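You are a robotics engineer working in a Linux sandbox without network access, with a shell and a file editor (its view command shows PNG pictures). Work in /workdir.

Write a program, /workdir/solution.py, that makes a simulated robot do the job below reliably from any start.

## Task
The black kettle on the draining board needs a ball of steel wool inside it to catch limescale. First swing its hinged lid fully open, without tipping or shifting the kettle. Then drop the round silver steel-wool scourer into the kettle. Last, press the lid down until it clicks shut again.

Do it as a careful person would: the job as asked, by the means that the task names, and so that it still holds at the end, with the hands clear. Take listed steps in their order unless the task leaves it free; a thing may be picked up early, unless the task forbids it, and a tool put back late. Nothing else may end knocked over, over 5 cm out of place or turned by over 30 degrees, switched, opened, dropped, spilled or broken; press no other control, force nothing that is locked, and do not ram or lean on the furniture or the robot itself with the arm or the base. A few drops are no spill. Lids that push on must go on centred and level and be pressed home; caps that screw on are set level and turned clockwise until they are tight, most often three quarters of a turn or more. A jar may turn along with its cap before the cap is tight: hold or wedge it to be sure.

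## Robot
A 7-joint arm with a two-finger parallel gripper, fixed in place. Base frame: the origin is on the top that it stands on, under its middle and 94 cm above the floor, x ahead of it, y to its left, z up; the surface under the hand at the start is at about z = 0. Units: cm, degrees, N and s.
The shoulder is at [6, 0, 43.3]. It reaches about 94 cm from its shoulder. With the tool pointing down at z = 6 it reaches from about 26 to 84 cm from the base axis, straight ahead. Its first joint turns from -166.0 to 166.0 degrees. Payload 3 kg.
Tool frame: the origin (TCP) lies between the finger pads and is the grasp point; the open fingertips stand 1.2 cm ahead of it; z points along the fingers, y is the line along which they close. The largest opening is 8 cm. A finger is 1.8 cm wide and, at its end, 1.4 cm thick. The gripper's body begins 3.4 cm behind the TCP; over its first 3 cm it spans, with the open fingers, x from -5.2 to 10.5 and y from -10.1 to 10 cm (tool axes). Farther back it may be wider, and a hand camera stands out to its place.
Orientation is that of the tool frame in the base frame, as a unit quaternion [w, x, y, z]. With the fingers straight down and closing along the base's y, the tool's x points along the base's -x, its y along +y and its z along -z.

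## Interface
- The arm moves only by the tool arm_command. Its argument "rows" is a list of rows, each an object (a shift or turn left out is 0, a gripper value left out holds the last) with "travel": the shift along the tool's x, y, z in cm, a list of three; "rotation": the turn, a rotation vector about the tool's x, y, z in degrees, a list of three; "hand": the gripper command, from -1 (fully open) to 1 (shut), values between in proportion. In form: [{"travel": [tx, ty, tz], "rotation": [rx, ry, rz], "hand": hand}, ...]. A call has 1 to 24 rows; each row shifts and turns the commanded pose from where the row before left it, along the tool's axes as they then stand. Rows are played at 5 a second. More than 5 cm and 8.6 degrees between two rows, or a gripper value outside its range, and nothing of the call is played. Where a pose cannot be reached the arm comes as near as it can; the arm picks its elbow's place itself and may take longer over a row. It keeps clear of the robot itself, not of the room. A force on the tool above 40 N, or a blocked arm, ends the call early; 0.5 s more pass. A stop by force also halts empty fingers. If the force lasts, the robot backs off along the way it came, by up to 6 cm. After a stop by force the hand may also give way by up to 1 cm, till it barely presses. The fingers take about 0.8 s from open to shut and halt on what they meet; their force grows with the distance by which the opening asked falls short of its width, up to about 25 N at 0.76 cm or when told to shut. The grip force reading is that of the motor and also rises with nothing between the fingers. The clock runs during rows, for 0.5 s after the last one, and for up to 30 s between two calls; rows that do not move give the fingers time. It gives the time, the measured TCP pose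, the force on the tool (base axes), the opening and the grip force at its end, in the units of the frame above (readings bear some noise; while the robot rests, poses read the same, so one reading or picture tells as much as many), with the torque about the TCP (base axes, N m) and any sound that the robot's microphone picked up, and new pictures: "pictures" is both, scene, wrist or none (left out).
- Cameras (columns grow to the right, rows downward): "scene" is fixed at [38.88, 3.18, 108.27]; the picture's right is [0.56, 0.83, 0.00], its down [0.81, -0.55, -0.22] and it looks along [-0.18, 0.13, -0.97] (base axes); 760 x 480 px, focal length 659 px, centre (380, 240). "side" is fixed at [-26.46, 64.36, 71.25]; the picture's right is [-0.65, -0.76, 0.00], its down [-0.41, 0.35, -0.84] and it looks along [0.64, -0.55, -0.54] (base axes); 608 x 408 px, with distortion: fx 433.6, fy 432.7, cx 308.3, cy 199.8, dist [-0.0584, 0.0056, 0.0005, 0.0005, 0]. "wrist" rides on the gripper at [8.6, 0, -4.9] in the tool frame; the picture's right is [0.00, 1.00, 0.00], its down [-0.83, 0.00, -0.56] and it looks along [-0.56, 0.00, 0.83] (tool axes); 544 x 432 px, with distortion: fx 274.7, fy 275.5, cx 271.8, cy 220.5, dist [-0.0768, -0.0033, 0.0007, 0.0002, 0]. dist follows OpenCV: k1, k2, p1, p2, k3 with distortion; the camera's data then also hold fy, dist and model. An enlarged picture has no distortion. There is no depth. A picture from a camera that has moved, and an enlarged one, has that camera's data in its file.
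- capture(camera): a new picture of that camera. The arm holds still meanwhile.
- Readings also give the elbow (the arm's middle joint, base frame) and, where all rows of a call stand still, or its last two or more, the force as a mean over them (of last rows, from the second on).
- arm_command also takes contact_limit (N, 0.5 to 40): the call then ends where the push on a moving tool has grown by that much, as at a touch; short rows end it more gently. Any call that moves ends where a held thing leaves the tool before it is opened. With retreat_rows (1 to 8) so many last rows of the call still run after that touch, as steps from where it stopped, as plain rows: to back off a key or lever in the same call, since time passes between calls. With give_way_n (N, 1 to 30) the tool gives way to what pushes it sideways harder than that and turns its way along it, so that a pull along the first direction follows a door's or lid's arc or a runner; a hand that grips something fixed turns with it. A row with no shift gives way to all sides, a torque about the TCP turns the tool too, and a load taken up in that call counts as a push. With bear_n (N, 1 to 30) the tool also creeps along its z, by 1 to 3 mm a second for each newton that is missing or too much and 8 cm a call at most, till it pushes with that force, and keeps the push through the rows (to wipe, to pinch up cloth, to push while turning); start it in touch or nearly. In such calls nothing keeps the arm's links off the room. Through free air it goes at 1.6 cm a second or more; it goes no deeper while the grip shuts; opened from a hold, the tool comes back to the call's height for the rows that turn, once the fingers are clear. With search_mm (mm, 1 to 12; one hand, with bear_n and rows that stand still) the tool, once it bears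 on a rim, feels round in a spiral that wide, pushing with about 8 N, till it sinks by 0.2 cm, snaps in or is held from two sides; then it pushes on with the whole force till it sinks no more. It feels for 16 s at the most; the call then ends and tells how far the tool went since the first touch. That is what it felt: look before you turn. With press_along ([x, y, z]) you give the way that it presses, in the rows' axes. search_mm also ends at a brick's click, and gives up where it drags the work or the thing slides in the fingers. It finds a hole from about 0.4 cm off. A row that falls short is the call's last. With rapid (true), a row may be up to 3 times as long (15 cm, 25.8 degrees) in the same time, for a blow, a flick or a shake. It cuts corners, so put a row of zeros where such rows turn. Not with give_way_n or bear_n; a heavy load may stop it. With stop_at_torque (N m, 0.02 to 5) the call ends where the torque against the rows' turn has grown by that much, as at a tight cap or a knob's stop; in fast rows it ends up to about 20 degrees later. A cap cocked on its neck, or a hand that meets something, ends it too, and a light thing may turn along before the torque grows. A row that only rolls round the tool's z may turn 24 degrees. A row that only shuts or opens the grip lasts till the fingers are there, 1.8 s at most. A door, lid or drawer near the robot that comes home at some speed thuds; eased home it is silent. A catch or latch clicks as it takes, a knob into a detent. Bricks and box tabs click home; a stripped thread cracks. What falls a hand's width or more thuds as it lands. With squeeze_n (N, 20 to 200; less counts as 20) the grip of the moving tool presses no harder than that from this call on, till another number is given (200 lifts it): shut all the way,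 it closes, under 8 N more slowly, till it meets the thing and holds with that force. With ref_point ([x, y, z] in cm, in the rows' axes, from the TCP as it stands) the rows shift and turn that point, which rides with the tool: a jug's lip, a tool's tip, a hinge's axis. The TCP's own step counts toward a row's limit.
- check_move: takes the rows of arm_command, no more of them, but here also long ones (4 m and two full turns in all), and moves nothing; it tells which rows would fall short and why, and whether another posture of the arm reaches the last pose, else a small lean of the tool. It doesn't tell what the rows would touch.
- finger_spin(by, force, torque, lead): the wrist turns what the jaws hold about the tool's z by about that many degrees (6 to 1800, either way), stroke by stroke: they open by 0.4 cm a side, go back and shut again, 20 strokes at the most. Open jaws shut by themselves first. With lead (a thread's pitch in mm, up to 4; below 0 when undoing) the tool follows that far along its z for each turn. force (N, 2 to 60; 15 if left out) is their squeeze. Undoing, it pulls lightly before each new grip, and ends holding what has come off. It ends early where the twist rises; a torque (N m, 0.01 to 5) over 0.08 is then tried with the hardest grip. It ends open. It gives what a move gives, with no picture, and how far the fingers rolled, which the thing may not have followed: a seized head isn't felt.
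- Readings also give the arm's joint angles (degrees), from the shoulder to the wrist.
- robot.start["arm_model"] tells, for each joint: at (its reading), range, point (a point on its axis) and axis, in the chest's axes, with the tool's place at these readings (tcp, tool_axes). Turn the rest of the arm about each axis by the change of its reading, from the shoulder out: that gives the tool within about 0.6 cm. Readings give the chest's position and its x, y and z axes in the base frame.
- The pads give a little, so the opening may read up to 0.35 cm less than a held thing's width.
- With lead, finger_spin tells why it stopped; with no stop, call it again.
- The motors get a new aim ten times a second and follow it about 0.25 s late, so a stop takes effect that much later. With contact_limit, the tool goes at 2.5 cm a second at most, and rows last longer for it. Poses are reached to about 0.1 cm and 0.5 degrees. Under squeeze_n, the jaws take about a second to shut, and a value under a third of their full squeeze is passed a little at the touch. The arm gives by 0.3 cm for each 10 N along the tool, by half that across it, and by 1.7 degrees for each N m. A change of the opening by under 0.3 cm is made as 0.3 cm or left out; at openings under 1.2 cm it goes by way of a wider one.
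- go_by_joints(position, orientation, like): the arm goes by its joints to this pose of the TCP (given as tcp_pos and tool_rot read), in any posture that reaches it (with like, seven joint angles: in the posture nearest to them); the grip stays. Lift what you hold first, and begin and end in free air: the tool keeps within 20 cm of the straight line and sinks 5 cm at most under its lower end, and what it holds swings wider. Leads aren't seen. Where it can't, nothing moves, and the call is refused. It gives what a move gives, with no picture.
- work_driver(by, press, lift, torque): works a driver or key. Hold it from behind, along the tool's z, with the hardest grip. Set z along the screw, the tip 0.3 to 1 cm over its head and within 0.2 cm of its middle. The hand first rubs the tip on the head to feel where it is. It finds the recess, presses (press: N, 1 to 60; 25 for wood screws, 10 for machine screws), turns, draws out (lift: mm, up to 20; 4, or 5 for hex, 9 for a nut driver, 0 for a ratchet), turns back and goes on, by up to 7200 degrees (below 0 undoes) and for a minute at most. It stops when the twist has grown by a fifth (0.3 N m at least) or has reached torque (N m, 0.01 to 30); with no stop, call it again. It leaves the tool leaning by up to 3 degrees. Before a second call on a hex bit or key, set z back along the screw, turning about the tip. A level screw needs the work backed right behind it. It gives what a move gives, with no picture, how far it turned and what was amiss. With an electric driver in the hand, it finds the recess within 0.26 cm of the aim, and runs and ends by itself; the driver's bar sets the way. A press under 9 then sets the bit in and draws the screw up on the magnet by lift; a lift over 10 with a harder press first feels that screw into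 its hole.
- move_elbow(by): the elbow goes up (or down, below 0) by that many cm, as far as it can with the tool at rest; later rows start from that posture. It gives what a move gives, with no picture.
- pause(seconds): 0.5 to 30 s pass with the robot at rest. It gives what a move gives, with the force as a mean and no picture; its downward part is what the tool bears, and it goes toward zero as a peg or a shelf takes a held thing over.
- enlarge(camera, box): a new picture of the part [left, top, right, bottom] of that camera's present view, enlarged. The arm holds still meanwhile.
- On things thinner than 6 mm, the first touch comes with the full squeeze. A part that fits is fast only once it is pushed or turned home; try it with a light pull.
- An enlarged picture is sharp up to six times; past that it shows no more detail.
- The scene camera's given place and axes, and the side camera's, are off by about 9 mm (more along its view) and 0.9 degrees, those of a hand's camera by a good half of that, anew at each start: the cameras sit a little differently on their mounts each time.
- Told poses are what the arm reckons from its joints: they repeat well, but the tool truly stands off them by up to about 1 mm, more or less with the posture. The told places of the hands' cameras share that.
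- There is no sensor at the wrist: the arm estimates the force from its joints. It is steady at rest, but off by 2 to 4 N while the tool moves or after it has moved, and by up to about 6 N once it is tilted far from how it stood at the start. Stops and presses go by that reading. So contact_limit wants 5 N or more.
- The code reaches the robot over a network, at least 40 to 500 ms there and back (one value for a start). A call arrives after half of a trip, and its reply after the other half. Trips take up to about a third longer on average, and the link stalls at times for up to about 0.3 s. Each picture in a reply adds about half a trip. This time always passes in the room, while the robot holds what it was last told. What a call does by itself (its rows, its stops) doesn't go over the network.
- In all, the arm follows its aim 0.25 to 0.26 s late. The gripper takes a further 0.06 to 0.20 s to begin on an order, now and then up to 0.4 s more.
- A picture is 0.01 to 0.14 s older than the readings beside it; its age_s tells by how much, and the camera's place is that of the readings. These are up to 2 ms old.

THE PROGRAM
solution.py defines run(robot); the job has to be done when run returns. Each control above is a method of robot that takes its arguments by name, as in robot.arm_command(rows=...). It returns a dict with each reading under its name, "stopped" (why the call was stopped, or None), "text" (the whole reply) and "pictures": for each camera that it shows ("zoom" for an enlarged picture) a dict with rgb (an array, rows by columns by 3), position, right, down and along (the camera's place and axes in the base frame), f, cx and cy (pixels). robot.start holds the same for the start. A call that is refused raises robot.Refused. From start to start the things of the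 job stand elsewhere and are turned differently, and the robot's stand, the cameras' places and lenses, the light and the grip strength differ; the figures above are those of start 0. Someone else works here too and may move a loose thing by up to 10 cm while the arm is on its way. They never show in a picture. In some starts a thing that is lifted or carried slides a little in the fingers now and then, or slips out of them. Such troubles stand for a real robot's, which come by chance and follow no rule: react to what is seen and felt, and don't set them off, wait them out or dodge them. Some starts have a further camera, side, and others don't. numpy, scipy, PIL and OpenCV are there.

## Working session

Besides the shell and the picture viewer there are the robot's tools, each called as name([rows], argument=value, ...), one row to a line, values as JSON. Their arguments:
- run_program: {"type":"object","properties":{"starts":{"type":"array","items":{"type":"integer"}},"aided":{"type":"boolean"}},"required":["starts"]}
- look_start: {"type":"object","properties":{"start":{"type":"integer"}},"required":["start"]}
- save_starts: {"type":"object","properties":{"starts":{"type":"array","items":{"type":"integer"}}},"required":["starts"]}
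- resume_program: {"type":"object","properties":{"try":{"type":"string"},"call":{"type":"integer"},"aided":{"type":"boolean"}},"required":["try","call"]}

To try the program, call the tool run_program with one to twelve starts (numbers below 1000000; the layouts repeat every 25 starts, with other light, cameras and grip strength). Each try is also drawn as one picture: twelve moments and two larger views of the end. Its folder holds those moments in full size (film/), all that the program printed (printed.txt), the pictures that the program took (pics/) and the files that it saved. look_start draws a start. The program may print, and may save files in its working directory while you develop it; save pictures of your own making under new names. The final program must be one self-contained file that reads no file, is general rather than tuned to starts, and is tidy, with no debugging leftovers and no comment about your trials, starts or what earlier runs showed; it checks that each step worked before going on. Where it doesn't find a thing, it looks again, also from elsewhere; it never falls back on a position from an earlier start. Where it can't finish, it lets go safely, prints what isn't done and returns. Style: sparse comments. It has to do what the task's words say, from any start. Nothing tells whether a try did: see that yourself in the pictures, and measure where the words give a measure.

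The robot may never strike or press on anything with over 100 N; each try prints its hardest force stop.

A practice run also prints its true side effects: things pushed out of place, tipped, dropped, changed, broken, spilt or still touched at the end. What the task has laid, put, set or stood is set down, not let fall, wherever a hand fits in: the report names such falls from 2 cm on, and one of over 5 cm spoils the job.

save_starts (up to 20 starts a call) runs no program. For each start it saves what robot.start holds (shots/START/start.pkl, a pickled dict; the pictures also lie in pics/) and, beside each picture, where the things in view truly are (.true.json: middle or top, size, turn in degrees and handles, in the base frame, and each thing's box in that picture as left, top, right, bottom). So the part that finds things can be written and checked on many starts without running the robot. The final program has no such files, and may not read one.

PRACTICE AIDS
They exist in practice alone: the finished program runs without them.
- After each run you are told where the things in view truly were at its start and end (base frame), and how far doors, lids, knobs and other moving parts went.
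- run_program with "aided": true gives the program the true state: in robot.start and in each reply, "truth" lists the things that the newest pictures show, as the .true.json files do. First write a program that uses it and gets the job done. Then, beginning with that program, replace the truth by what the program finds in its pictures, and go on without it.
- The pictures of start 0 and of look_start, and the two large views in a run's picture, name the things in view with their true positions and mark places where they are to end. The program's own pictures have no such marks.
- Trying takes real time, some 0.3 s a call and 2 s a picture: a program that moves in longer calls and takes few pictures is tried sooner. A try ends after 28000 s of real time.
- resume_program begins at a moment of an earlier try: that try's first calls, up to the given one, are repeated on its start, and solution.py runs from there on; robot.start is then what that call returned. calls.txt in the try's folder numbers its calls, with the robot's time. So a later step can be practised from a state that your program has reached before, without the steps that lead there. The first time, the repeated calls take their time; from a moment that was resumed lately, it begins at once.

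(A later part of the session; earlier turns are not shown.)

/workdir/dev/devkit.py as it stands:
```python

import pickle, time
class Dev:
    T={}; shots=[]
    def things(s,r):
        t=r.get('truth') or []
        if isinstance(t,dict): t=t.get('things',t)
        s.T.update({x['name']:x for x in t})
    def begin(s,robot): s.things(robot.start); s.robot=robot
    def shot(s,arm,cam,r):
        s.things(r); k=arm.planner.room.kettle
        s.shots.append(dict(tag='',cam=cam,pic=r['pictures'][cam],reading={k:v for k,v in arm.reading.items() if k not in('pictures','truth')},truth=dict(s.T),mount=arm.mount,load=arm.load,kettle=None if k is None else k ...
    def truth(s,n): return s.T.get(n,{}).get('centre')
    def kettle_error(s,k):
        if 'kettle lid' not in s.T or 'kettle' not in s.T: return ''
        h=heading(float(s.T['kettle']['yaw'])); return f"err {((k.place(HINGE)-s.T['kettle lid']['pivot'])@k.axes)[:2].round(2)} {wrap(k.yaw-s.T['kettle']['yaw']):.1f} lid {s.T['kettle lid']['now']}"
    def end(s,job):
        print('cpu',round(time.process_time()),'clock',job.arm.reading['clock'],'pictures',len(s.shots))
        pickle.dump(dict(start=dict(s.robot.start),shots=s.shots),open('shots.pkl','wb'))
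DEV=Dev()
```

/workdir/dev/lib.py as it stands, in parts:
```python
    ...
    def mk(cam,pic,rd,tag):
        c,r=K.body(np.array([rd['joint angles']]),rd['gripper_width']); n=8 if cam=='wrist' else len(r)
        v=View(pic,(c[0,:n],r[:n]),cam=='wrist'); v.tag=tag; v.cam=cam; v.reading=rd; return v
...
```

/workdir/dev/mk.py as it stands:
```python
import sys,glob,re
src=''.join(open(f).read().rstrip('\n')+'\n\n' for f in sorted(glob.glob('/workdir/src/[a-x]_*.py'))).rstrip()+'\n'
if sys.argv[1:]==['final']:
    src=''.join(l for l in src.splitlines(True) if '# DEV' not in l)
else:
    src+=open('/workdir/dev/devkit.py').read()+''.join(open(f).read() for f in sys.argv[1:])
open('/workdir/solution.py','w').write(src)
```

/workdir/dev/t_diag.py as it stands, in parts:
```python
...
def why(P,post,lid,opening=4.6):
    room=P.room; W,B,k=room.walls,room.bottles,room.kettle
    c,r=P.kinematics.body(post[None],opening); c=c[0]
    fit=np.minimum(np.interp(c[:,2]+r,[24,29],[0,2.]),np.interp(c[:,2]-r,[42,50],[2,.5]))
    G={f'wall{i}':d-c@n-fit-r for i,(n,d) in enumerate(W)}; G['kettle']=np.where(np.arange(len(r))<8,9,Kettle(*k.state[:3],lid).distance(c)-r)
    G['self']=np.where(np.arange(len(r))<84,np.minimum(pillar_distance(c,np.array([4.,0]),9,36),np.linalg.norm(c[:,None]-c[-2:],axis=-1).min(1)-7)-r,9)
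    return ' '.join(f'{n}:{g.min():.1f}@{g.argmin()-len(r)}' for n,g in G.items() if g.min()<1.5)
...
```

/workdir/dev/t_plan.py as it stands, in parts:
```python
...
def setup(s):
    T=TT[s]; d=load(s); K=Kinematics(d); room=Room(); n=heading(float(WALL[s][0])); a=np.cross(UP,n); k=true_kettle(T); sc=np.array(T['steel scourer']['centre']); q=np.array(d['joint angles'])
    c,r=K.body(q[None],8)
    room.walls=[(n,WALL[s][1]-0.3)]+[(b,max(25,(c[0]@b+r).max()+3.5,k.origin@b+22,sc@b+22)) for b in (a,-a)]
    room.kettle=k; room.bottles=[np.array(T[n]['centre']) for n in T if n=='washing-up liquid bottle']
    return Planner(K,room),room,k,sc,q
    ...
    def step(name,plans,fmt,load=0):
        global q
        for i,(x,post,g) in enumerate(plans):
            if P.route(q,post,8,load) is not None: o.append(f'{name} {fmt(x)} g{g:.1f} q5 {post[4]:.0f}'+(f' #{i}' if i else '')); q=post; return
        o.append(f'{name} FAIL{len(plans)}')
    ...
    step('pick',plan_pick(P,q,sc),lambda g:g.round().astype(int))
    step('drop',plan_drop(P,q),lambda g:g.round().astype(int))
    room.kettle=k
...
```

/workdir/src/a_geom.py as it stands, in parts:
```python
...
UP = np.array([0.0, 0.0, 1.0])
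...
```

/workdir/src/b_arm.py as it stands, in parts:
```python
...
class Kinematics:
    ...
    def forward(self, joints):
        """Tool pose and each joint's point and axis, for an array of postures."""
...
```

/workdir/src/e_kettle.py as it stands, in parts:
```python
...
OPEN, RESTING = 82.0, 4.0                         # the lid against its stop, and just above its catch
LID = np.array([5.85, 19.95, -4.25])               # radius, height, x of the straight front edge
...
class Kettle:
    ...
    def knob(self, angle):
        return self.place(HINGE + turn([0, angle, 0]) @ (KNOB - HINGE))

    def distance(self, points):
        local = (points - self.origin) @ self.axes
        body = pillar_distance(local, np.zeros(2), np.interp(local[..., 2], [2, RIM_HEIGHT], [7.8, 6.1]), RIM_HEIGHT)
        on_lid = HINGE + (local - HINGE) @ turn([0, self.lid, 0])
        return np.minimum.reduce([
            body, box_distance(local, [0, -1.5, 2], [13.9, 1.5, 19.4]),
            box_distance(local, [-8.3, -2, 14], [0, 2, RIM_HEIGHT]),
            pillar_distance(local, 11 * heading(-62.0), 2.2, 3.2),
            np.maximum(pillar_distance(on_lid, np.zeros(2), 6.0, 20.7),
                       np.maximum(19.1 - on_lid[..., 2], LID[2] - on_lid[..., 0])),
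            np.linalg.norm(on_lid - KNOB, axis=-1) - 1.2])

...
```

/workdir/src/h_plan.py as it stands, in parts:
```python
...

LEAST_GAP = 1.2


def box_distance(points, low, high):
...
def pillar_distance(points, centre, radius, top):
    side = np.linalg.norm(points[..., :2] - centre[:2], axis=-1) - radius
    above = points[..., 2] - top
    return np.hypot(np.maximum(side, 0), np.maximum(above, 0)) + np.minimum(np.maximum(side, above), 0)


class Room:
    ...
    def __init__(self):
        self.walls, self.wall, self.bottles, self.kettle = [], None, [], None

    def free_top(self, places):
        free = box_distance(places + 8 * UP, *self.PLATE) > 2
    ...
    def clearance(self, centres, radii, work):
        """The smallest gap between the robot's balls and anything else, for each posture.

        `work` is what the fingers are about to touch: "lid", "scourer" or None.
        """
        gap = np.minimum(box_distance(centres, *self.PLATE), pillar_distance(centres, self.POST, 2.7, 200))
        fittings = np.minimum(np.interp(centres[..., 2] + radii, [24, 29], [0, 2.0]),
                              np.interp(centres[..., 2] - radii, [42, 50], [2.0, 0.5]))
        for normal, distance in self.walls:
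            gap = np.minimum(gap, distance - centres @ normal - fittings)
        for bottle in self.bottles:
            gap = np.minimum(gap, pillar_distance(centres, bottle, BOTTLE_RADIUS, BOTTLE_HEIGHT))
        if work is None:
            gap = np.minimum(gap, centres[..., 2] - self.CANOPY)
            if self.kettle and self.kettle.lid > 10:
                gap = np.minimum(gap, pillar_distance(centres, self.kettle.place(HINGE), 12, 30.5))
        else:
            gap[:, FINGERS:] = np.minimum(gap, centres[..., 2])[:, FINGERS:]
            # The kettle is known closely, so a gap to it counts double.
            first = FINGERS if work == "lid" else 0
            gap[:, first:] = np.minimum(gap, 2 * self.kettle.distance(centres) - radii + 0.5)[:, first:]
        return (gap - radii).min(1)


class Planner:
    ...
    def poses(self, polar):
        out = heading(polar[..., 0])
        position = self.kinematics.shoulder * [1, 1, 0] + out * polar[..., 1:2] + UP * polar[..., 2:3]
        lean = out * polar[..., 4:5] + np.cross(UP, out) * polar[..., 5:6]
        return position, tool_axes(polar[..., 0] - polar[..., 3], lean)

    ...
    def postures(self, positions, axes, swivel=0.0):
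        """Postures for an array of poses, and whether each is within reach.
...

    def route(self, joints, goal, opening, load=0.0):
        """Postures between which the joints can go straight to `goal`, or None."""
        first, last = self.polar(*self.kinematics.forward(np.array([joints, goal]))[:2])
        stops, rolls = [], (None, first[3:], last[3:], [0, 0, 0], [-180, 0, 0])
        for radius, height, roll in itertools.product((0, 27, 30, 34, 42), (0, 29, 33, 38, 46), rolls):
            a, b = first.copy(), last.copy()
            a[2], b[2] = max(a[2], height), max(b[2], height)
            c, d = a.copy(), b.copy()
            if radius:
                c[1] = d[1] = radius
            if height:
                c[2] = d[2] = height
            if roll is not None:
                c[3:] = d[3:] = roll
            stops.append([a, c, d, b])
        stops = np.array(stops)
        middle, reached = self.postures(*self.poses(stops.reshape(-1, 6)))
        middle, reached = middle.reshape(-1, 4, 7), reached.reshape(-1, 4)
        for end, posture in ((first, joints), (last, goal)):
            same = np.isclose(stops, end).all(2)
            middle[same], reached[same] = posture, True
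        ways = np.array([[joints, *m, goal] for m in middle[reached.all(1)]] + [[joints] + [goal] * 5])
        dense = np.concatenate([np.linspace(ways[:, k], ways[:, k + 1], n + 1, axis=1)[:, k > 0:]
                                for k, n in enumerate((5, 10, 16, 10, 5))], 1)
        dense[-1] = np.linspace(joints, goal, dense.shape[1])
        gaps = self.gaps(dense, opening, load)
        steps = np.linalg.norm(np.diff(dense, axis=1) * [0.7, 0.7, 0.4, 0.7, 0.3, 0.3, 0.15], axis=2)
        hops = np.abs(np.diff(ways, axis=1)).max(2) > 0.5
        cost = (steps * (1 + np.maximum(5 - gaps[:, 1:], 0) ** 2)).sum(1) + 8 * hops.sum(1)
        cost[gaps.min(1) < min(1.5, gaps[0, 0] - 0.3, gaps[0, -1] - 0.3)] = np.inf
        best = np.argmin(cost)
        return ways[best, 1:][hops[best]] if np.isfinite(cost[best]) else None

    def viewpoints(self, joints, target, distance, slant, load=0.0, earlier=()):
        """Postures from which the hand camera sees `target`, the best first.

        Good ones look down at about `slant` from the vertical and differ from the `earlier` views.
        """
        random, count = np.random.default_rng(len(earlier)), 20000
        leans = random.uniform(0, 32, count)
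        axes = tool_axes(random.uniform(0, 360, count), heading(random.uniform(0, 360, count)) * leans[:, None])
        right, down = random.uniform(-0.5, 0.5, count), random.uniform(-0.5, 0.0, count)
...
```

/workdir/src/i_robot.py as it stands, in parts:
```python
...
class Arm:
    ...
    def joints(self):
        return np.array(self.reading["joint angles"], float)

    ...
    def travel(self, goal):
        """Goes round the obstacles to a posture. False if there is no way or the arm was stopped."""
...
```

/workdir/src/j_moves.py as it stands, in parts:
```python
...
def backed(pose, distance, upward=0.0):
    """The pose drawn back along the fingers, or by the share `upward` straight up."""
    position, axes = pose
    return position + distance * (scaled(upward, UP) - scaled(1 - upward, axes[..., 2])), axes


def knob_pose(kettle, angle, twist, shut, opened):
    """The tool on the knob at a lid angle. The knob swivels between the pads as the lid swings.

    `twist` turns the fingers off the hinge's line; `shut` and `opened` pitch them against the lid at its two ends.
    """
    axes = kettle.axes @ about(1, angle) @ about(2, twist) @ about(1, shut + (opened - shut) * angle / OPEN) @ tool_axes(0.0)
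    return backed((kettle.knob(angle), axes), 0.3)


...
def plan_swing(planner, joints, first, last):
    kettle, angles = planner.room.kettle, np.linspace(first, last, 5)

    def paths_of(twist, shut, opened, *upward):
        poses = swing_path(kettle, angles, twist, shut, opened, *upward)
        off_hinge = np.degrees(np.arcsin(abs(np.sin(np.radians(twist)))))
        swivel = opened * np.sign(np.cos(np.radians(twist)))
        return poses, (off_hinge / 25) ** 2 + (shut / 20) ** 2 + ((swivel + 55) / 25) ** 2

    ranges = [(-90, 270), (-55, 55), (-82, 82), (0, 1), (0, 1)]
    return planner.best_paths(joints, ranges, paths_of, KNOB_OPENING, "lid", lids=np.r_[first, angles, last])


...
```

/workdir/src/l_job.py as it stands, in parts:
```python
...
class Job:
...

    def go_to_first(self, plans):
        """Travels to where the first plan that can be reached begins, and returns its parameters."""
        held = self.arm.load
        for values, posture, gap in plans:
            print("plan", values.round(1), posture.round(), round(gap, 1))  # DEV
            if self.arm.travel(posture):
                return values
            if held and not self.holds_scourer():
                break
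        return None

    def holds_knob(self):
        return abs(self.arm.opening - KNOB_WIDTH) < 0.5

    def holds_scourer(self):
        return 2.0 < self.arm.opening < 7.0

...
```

View /workdir/pics/a.png

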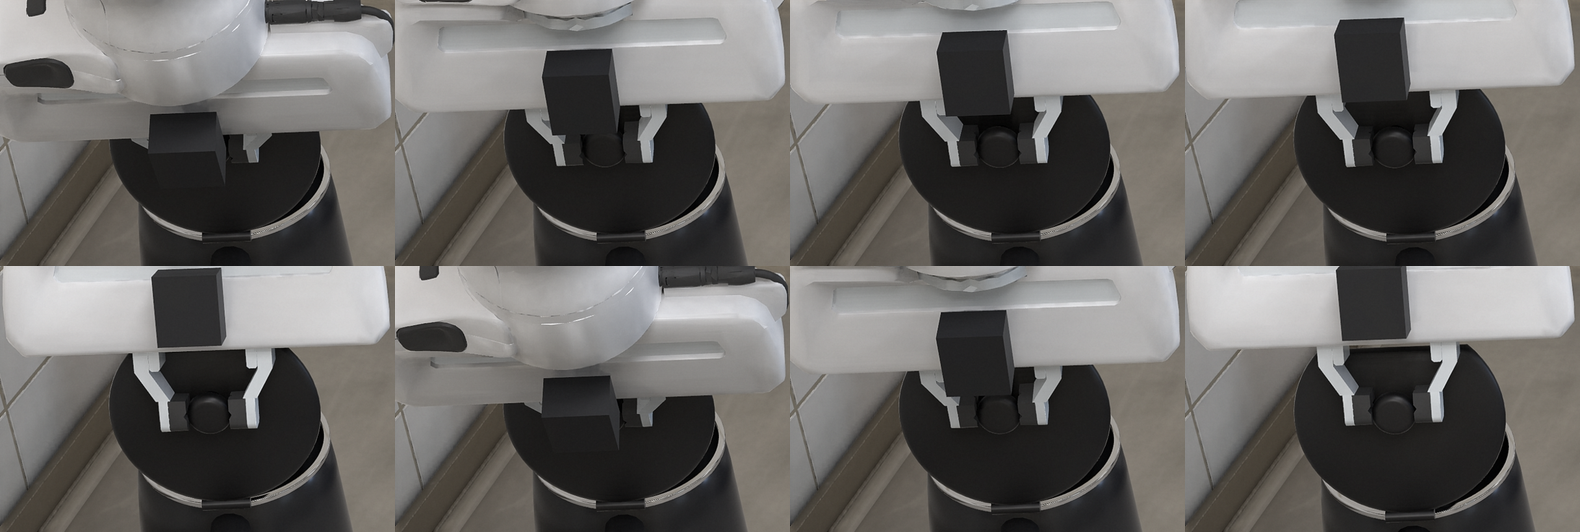

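```bash
cd /workdir
python3 - <<'E'
p='src/j_moves.py'; s=open(p).read()
s=s.replace("(-82, 82)","(-100, 100)").replace("return backed((kettle.knob(angle), axes), 0.3)","return backed((kettle.knob(angle) - 0.06 * angle / OPEN * UP, axes), 0.3)")
open(p,'w').write(s)
p='src/e_kettle.py'; s=open(p).read()
s=s.replace("pillar_distance(on_lid, np.zeros(2), 6.0, 20.7)","pillar_distance(on_lid, np.zeros(2), LID[0], 20.7)").replace("19.1 - on_lid","RIM_HEIGHT - on_lid")
open(p,'w').write(s)
E
cd dev; sed -i "s/step('drop',plan_drop(P,q),lambda g:g.round().astype(int))/step('drop',plan_drop(P,q),lambda g:g.round().astype(int),4.2)/" t_plan.py; (python3 t_plan.py 3 5 10 13 17 > /tmp/o1 &  python3 t_plan.py 19 21 22 24 1 >/tmp/o2; wait); cat /tmp/o1 /tmp/o2; python3 t_diag.py 13 19
```

```text
3 open [  0  -4 -89   0   0] g1.9 q5 1 | top [ 0. -1. 44.] | pick [101   2   0  30   1   0] g4.5 q5 3 | drop [  9 -11   2  23] g3.5 q5 6 | press [-14   0   0] g4.5 q5 0 t8.4
5 open [180 -10  91   1   0] g1.8 q5 -0 | top [-1. -1. 45.] | pick [-96 -12   0  34  -2   0] g3.8 q5 -0 | drop [-7 -3 16 24] g2.8 q5 -2 | press [-22   0   0] g4.5 q5 3 t7.9
10 open [ -8  33 -64   0   1] g2.4 q5 33 | top [-1. -1. 44.] | pick [-97   0   0  30   0  -1] g4.5 q5 3 | drop FAIL11 | press [-52  -4   0] g4.4 q5 -1 t9.2
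13 open FAIL0 | top [-1.  0. 44.] | pick [-91  -7  -2  31   5  -1] g4.2 q5 4 | drop [142  -9  16  26] g2.3 q5 2 | press [ -1 -11   0] g4.1 q5 3 t8.3
17 open [  0  -3 -86   1   1] g2.1 q5 -2 | top [-1. -1. 45.] | pick [136  -8   0  31   0   0] g4.4 q5 6 | drop [  4 -10   1  23] g3.5 q5 17 | press [14  0  0] g4.5 q5 6 t8.3
19 open FAIL0 | top [-3. -1. 42.] | pick [-121    0   -1   30    1   -1] g4.5 q5 1 | drop [ 18 -19  -1  23] g3.5 q5 2 | press [-21   4   4] g4.4 q5 3 t8.4
21 open [174 -12  46   0   1] g1.7 q5 42 | top [-1. -1. 44.] | pick [41 15  1 30  3  0] g4.2 q5 12 | drop [136 -29   5  25] g3.3 q5 -18 | press [-82   2   0] g4.5 q5 0 t8.0
22 open [180  -2  89   1   0] g2.0 q5 41 | top [ 1. -0. 46.] | pick [132   3  -1  30   3   0] g4.5 q5 -5 | drop [-176    3    1   26] g2.7 q5 1 | press [-87  -9   0] g4.2 q5 -1 t8.1
24 open [  0  18 -69   1   1] g2.7 q5 -4 | top [-1. -1. 43.] | pick [87  0  0 30  0  0] g4.5 q5 4 | drop [  0  -1 -20  25] g3.5 q5 21 | press [-123   11    2] g4.5 q5 38 t7.8
1 open [180  14  79   0   0] g2.5 q5 17 | top [-1.  1. 45.] | pick [164   2   0  31   2   0] g4.6 q5 -1 | drop [-11 -11  -2  23] g3.5 q5 -4 | press [-169    0    0] g4.5 q5 -1 t7.8
13 [  35.   22. -136.    0.] [(0, 44.7), (90, 51.5), (-90, 25.0)]
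  26.8 [1.405e+02 1.000e-01 6.850e+01 0.000e+00 1.000e+00 3.570e+01] 0.9
      82.0 [ -4. -26.  22. 171.  62.  59. -65.] 0.0 kettle:0.2@-84
  33.6 [142.6  -5.1  70.    0.2   0.6  38.3] 0.7
      82.0 [  2. -26.  17. 171.  59.  56. -62.] 0.0 kettle:0.1@-84
  34.8 [140.9  -9.2  70.1   0.8   0.7  43.6] 0.6
      82.0 [  1. -25.  17. 170.  59.  58. -62.] 0.0 kettle:0.1@-84
19 [ 29.  18. -67.   0.] [(0, 44.7), (90, 56.9), (-90, 25.0)]
  31.9 [175.7  10.6  97.6   0.5   1.  -12.6] 0.7
      61.5 [ 50. -29. -18. 170. -29.  49. -55.] 0.0 kettle:0.8@-85
      82.0 [ 47. -30. -20. 171. -33.  49. -58.] 0.0 wall0:0.7@-58 kettle:0.1@-85
      82.0 [ 48. -42. -17. 166. -28.  66. -62.] 0.0 wall0:0.7@-58 wall2:1.1@-6
  33.3 [175.5  17.8  98.    0.2   0.8  -6.7] 0.7
      41.0 [ 48. -24.  -8. 169. -25.  47. -50.] 0.0 kettle:1.2@-84
      61.5 [ 46. -27. -11. 170. -27.  49. -55.] 0.0 kettle:0.8@-85
      82.0 [ 42. -29. -14. 171. -30.  48. -60.] 0.0 wall0:0.7@-58 kettle:0.1@-85
      82.0 [ 45. -40. -12. 166. -25.  64. -64.] 0.0 wall0:0.8@-58
  33.7 [175.3  14.4  96.7   0.3   0.6  -9.3] 0.7
      41.0 [ 50. -25. -13. 169. -26.  46. -51.] 0.0 kettle:1.4@-84
      61.5 [ 48. -28. -15. 170. -27.  49. -56.] 0.0 kettle:0.8@-85
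      82.0 [ 45. -29. -18. 171. -31.  49. -60.] 0.0 wall0:0.7@-58 kettle:0.2@-85
      82.0 [ 47. -40. -15. 165. -25.  65. -63.] 0.0 wall0:0.7@-58
```

```bash
cd /workdir; python3 - <<'E'
p='src/h_plan.py'; s=open(p).read()
a=s.index("    def route("); b=s.index("    def viewpoints(")
s=s[:a]+'''    def route(self, joints, goal, opening, load=0.0):
        """Postures between which the joints can go straight to `goal`, or None."""
        def costs(a, b):
            gaps = self.gaps(np.linspace(a, b, 14, axis=1), opening, load)
            length = np.linalg.norm((b - a) * JOINT_WEIGHTS, axis=1)
            clear = gaps.min(1) > np.minimum(LEAST_GAP, gaps[:, [0, -1]].min(1) - 0.3)
            return np.where(clear, 8 + length * (1 + np.maximum(5 - gaps, 0) ** 2).mean(1), np.inf)

        if costs(joints[None], goal[None])[0] < 10 + 2.5 * np.linalg.norm((goal - joints) * JOINT_WEIGHTS):
            return [goal]
        first, last = self.polar(*self.kinematics.forward(np.array([joints, goal]))[:2])
        for seed in range(3):
            random, count = np.random.default_rng(seed), 500
            nodes, totals, ways = joints[None], np.zeros(1), [[]]
            for share in (0.0, 0.35, 0.65, 1.0, None):
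                if share is None:
                    layer = goal[None]
                else:
                    polar = first + share * (last - first) + random.normal(0, [12, 6, 6, 15, 10, 10], (count, 6))
                    polar[:, 3] = random.choice([first[3], last[3], 0, -180], count) + random.normal(0, 20, count)
                    layer, reached = self.postures(*self.poses(polar), random.normal(0, 10, count))
                    gaps = self.gaps(layer, opening, load)
                    detour = np.linalg.norm((layer - joints - share * (goal - joints)) * JOINT_WEIGHTS, axis=1)
                    order = np.argsort(detour * random.uniform(0.3, 1, count) + 4 * np.maximum(5 - gaps, 0) ** 2)
                    layer = layer[[k for k in order if reached[k] and gaps[k] > 1.6][:12 + 8 * seed]]
                    if not len(layer):
                        continue
                through = totals + costs(np.tile(nodes, (len(layer), 1)), np.repeat(layer, len(nodes), 0)).reshape(len(layer), -1)
                ways += [ways[k] + [node] for k, node in zip(through.argmin(1), layer)]
                nodes, totals = np.vstack([nodes, layer]), np.r_[totals, through.min(1)]
            if np.isfinite(totals[-1]):
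                return ways[-1]
        return None

'''+s[b:]
s=s.replace("LEAST_GAP = 1.2\n","LEAST_GAP = 1.2\nJOINT_WEIGHTS = np.array([0.7, 0.7, 0.4, 0.7, 0.3, 0.3, 0.15])\n")
s=s.replace('''        fittings = np.minimum(np.interp(centres[..., 2] + radii, [24, 29], [0, 2.0]),
                              np.interp(centres[..., 2] - radii, [42, 50], [2.0, 0.5]))''','''        fittings = self.fittings * np.minimum(np.interp(centres[..., 2] + radii, [24, 29], [0, 1]),
                                              np.interp(centres[..., 2] - radii, [42, 50], [1, 0.3]))''')
s=s.replace("self.walls, self.wall, self.bottles, self.kettle = [], None, [], None\n","self.walls, self.wall, self.bottles, self.kettle = [], None, [], None\n        self.fittings = 1.5                       # allowance for switches and sockets on the walls\n")
open(p,'w').write(s)
p='src/l_job.py'; s=open(p).read()
a=s.index("    def go_to_first("); b=s.index("    def holds_knob")
s=s[:a]+'''    def begin(self, plan, *details):
        """Plans a move, travels to where it begins and returns its parameters, or None."""
        for self.room.fittings in (1.5, 0.2):
            for values, posture, gap in plan(self.planner, self.arm.joints, *details)[:5]:
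                print("plan", values.round(1), posture.round(), round(gap, 1), self.room.fittings)  # DEV
                if self.arm.travel(posture):
                    return values
                if self.arm.load and not self.holds_scourer():
                    return None
        return None

'''+s[b:]
import re
s=re.sub(r"self.go_to_first\((\w+)\(self.planner, arm.joints(.*)\)\)",r"self.begin(\1\2)",s)
open(p,'w').write(s)
p='dev/t_plan.py'; s=open(p).read()
s=s.replace("if P.route(q,post,8,load) is not None: o.append(f'{name} {fmt(x)}","r=P.route(q,post,8,load)\n            if r is not None: o.append(f'{name} r{len(r)} {fmt(x)}")
open(p,'w').write(s)
E
grep -n "self.begin" src/l_job.py; cd dev; (python3 t_plan.py 6 9 10 13 15 > /tmp/o1 &  python3 t_plan.py 19 21 16 24 5 >/tmp/o2; wait); cat /tmp/o1 /tmp/o2; python3 mk.py
```

```text
38:        grip = self.begin(plan_swing, kettle.lid, goal)
78:        way = self.begin(plan_pick, scourer)
108:            way = self.begin(plan_drop)
150:        way = self.begin(plan_press)
6 open r1 [  0   2 -69   1   0] g2.7 q5 6 | top [-2.  1. 48.] | pick r2 [72  3  1 37 -3 -2] g1.5 q5 7 | drop r2 [ -7 -11  -8  23] g3.5 q5 -34 | press r1 [-60   0   1] g4.5 q5 -5 t8.9
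9 open r1 [  0   7 -54   1   1] g3.4 q5 -16 | top [-1. -1. 43.] | pick r2 [-48 -13 -13  33  -6  -3] g2.2 q5 -13 | drop r3 [  4  -8 -15  25] g3.5 q5 -27 | press r1 [-117    4    1] g4.5 q5 -5 t8.9
10 open r3 [ -7  28 -64   0   1] g2.4 q5 26 | top [-1. -1. 44.] | pick r3 [-97   0   0  30   0  -1] g4.5 q5 3 | drop r4 [144 -15  10  27] g3.4 q5 19 | press r1 [-42  -2   0] g4.5 q5 6 t8.9
13 open FAIL0 | top [-1.  0. 44.] | pick r1 [-90  -7  -3  30  -2   3] g4.4 q5 0 | drop r2 [139 -16  25  26] g2.8 q5 -9 | press r2 [-2 -9  0] g4.1 q5 -3 t8.8
15 open r2 [ 10   9 -58   0   1] g2.9 q5 -20 | top [-1. -1. 43.] | pick r3 [-44  -3   5  30   1   3] g4.3 q5 -22 | drop r3 [-4 -4 10 24] g3.5 q5 15 | press r1 [-64   3  -1] g4.5 q5 1 t9.3
19 open FAIL0 | top [-3. -1. 42.] | pick r1 [-127   -2   -1   30    2   -1] g4.4 q5 -4 | drop r1 [180 -26   1  24] g3.4 q5 -0 | press r1 [50  5 -1] g4.5 q5 12 t7.8
21 open r4 [175 -14  53   1   0] g2.2 q5 42 | top [-2.  0. 43.] | pick r1 [41 14  0 31  2  3] g4.6 q5 1 | drop r1 [142 -24   7  26] g3.4 q5 -5 | press r1 [-78   2   0] g4.5 q5 8 t7.9
16 open r2 [  0  11 -71   0   1] g2.7 q5 23 | top [-2.  0. 43.] | pick r1 [-111   -8   -5   34   -3    2] g4.3 q5 -11 | drop r1 [-1 -1 -8 24] g3.5 q5 26 | press r1 [64  8  0] g4.5 q5 -7 t8.2
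24 open r1 [  0  16 -70   1   0] g2.7 q5 27 | top [-1. -1. 43.] | pick r3 [120   2   0  30   0   0] g4.5 q5 4 | drop r5 [ -2  -1 -21  25] g3.4 q5 19 | press r1 [-123   11    2] g4.5 q5 38 t8.4
5 open r3 [180  -1  91   0   1] g1.8 q5 -8 | top [-1. -1. 45.] | pick r2 [-95 -12  -1  34   1   1] g3.8 q5 -8 | drop r3 [-11 -10  19  25] g3.4 q5 -7 | press r3 [-18   0   0] g4.5 q5 4 t9.4
```

```bash
cd /workdir/dev; sed -i 's/room.kettle=k; room.bottles/room.fittings=float(__import__("os").environ.get("FIT",1.5)); room.kettle=k; room.bottles/' t_plan.py; sed -i 's/fit=np.minimum(np.interp(c\[:,2\]+r,\[24,29\],\[0,2.\]),np.interp(c\[:,2\]-r,\[42,50\],\[2,.5\]))/fit=room.fittings*np.minimum(np.interp(c[:,2]+r,[24,29],[0,1.]),np.interp(c[:,2]-r,[42,50],[1,.3]))/' t_diag.py; FIT=0.2 python3 t_diag.py 13 19 22
```

```text
13 [  35.   22. -136.    0.] [(0, 44.7), (90, 51.5), (-90, 25.0)]
  13.6 [174.4 -18.9  87.7   0.9   0.3  24.7] 1.4
      0.0 [ 25. -23.  19. 171.  26.  13. -19.] 0.0 wall0:1.5@-88
      0.0 [ 51.  -3.  -8. 170.  23.  -6. -18.] 0.0 wall0:1.4@-88
      61.5 [ 18. -25.  20. 169.  22.  37. -24.] 0.0 kettle:1.0@-84
      82.0 [ 17. -28.  20. 169.  19.  45. -24.] 0.0 kettle:0.4@-85
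  14.2 [172.6 -16.9  84.8   0.8   0.7  31.6] 1.4
      0.0 [ 19.  -3.  28. 168.  37.  -3. -27.] 0.0 wall0:1.4@-88
      61.5 [ 15. -26.  23. 170.  29.  37. -28.] 0.0 kettle:1.1@-84
      82.0 [ 14. -30.  22. 171.  26.  44. -30.] 0.0 kettle:0.4@-85
  16.4 [173.7 -17.9  86.4   0.2   0.7  52.5] 1.3
      0.0 [  1.  -2.  50. 165.  59.  -3. -46.] 0.0 wall0:1.3@-88
      61.5 [  2. -29.  38. 168.  36.  41. -33.] 0.0 kettle:1.0@-84
      82.0 [  2. -32.  36. 169.  33.  48. -34.] 0.0 kettle:0.4@-85
19 [ 29.  18. -67.   0.] [(0, 44.7), (90, 56.9), (-90, 25.0)]
  12.4 [173.2  13.9  84.8   0.    0.9  30.4] 1.4
      61.5 [  3. -33.  35. 171.  19.  46. -92.] 0.0 kettle:0.8@-85
      82.0 [   0.  -32.   30.  171.   18.   46. -100.] 0.0 kettle:0.5@-85
      82.0 [   1.  -44.   26.  165.   16.   63. -101.] 0.0 wall0:1.4@-38
  12.8 [172.5  11.5  84.2   0.5   1.   -8.1] 1.4
      61.5 [ 46. -29. -19. 170. -17.  46. -66.] 0.0 kettle:0.8@-85
      82.0 [ 44. -30. -23. 170. -19.  47. -74.] 0.0 wall0:1.4@-38 kettle:0.4@-85
      82.0 [ 44. -42. -20. 165. -16.  64. -74.] 0.0 wall0:1.4@-38
  18.4 [ 16.6  31.4 -37.1   0.4   0.7  34.5] 1.3
      0.0 [-31. -40.  54. 164.  61.  77.  28.] 0.0 wall0:1.4@-16
      82.0 [-41. -42.  34. 168.  61.  88.  14.] 0.0 wall0:1.3@-59
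22 [  8. -34.  89.   0.] [(-90, 44.7), (0, 75.6), (-180, 25.0)]
  9.9 [ 1.804e+02 -6.400e+00  8.830e+01  1.000e-01  3.000e-01  4.910e+01] 2.0
      61.5 [-133.  -42.   57.  168.   46.   52.  -29.] 0.0 kettle:1.1@-82
      82.0 [-130.  -46.   55.  171.   44.   57.  -28.] 0.0 kettle:0.7@-82
  10.0 [180.   -2.4  90.2   0.8   0.6  35.2] 1.9
      61.5 [-128.  -36.   49.  168.   36.   49.  -22.] 0.0 kettle:1.1@-82
      82.0 [-125.  -40.   47.  171.   36.   55.  -22.] 0.0 kettle:0.7@-82
  10.0 [180.   -9.4  88.    0.5   0.2  56. ] 2.0
      61.5 [-135.  -45.   59.  169.   49.   53.  -31.] 0.0 kettle:1.1@-85
      82.0 [-132.  -48.   57.  171.   47.   59.  -30.] 0.0 kettle:0.8@-85
```

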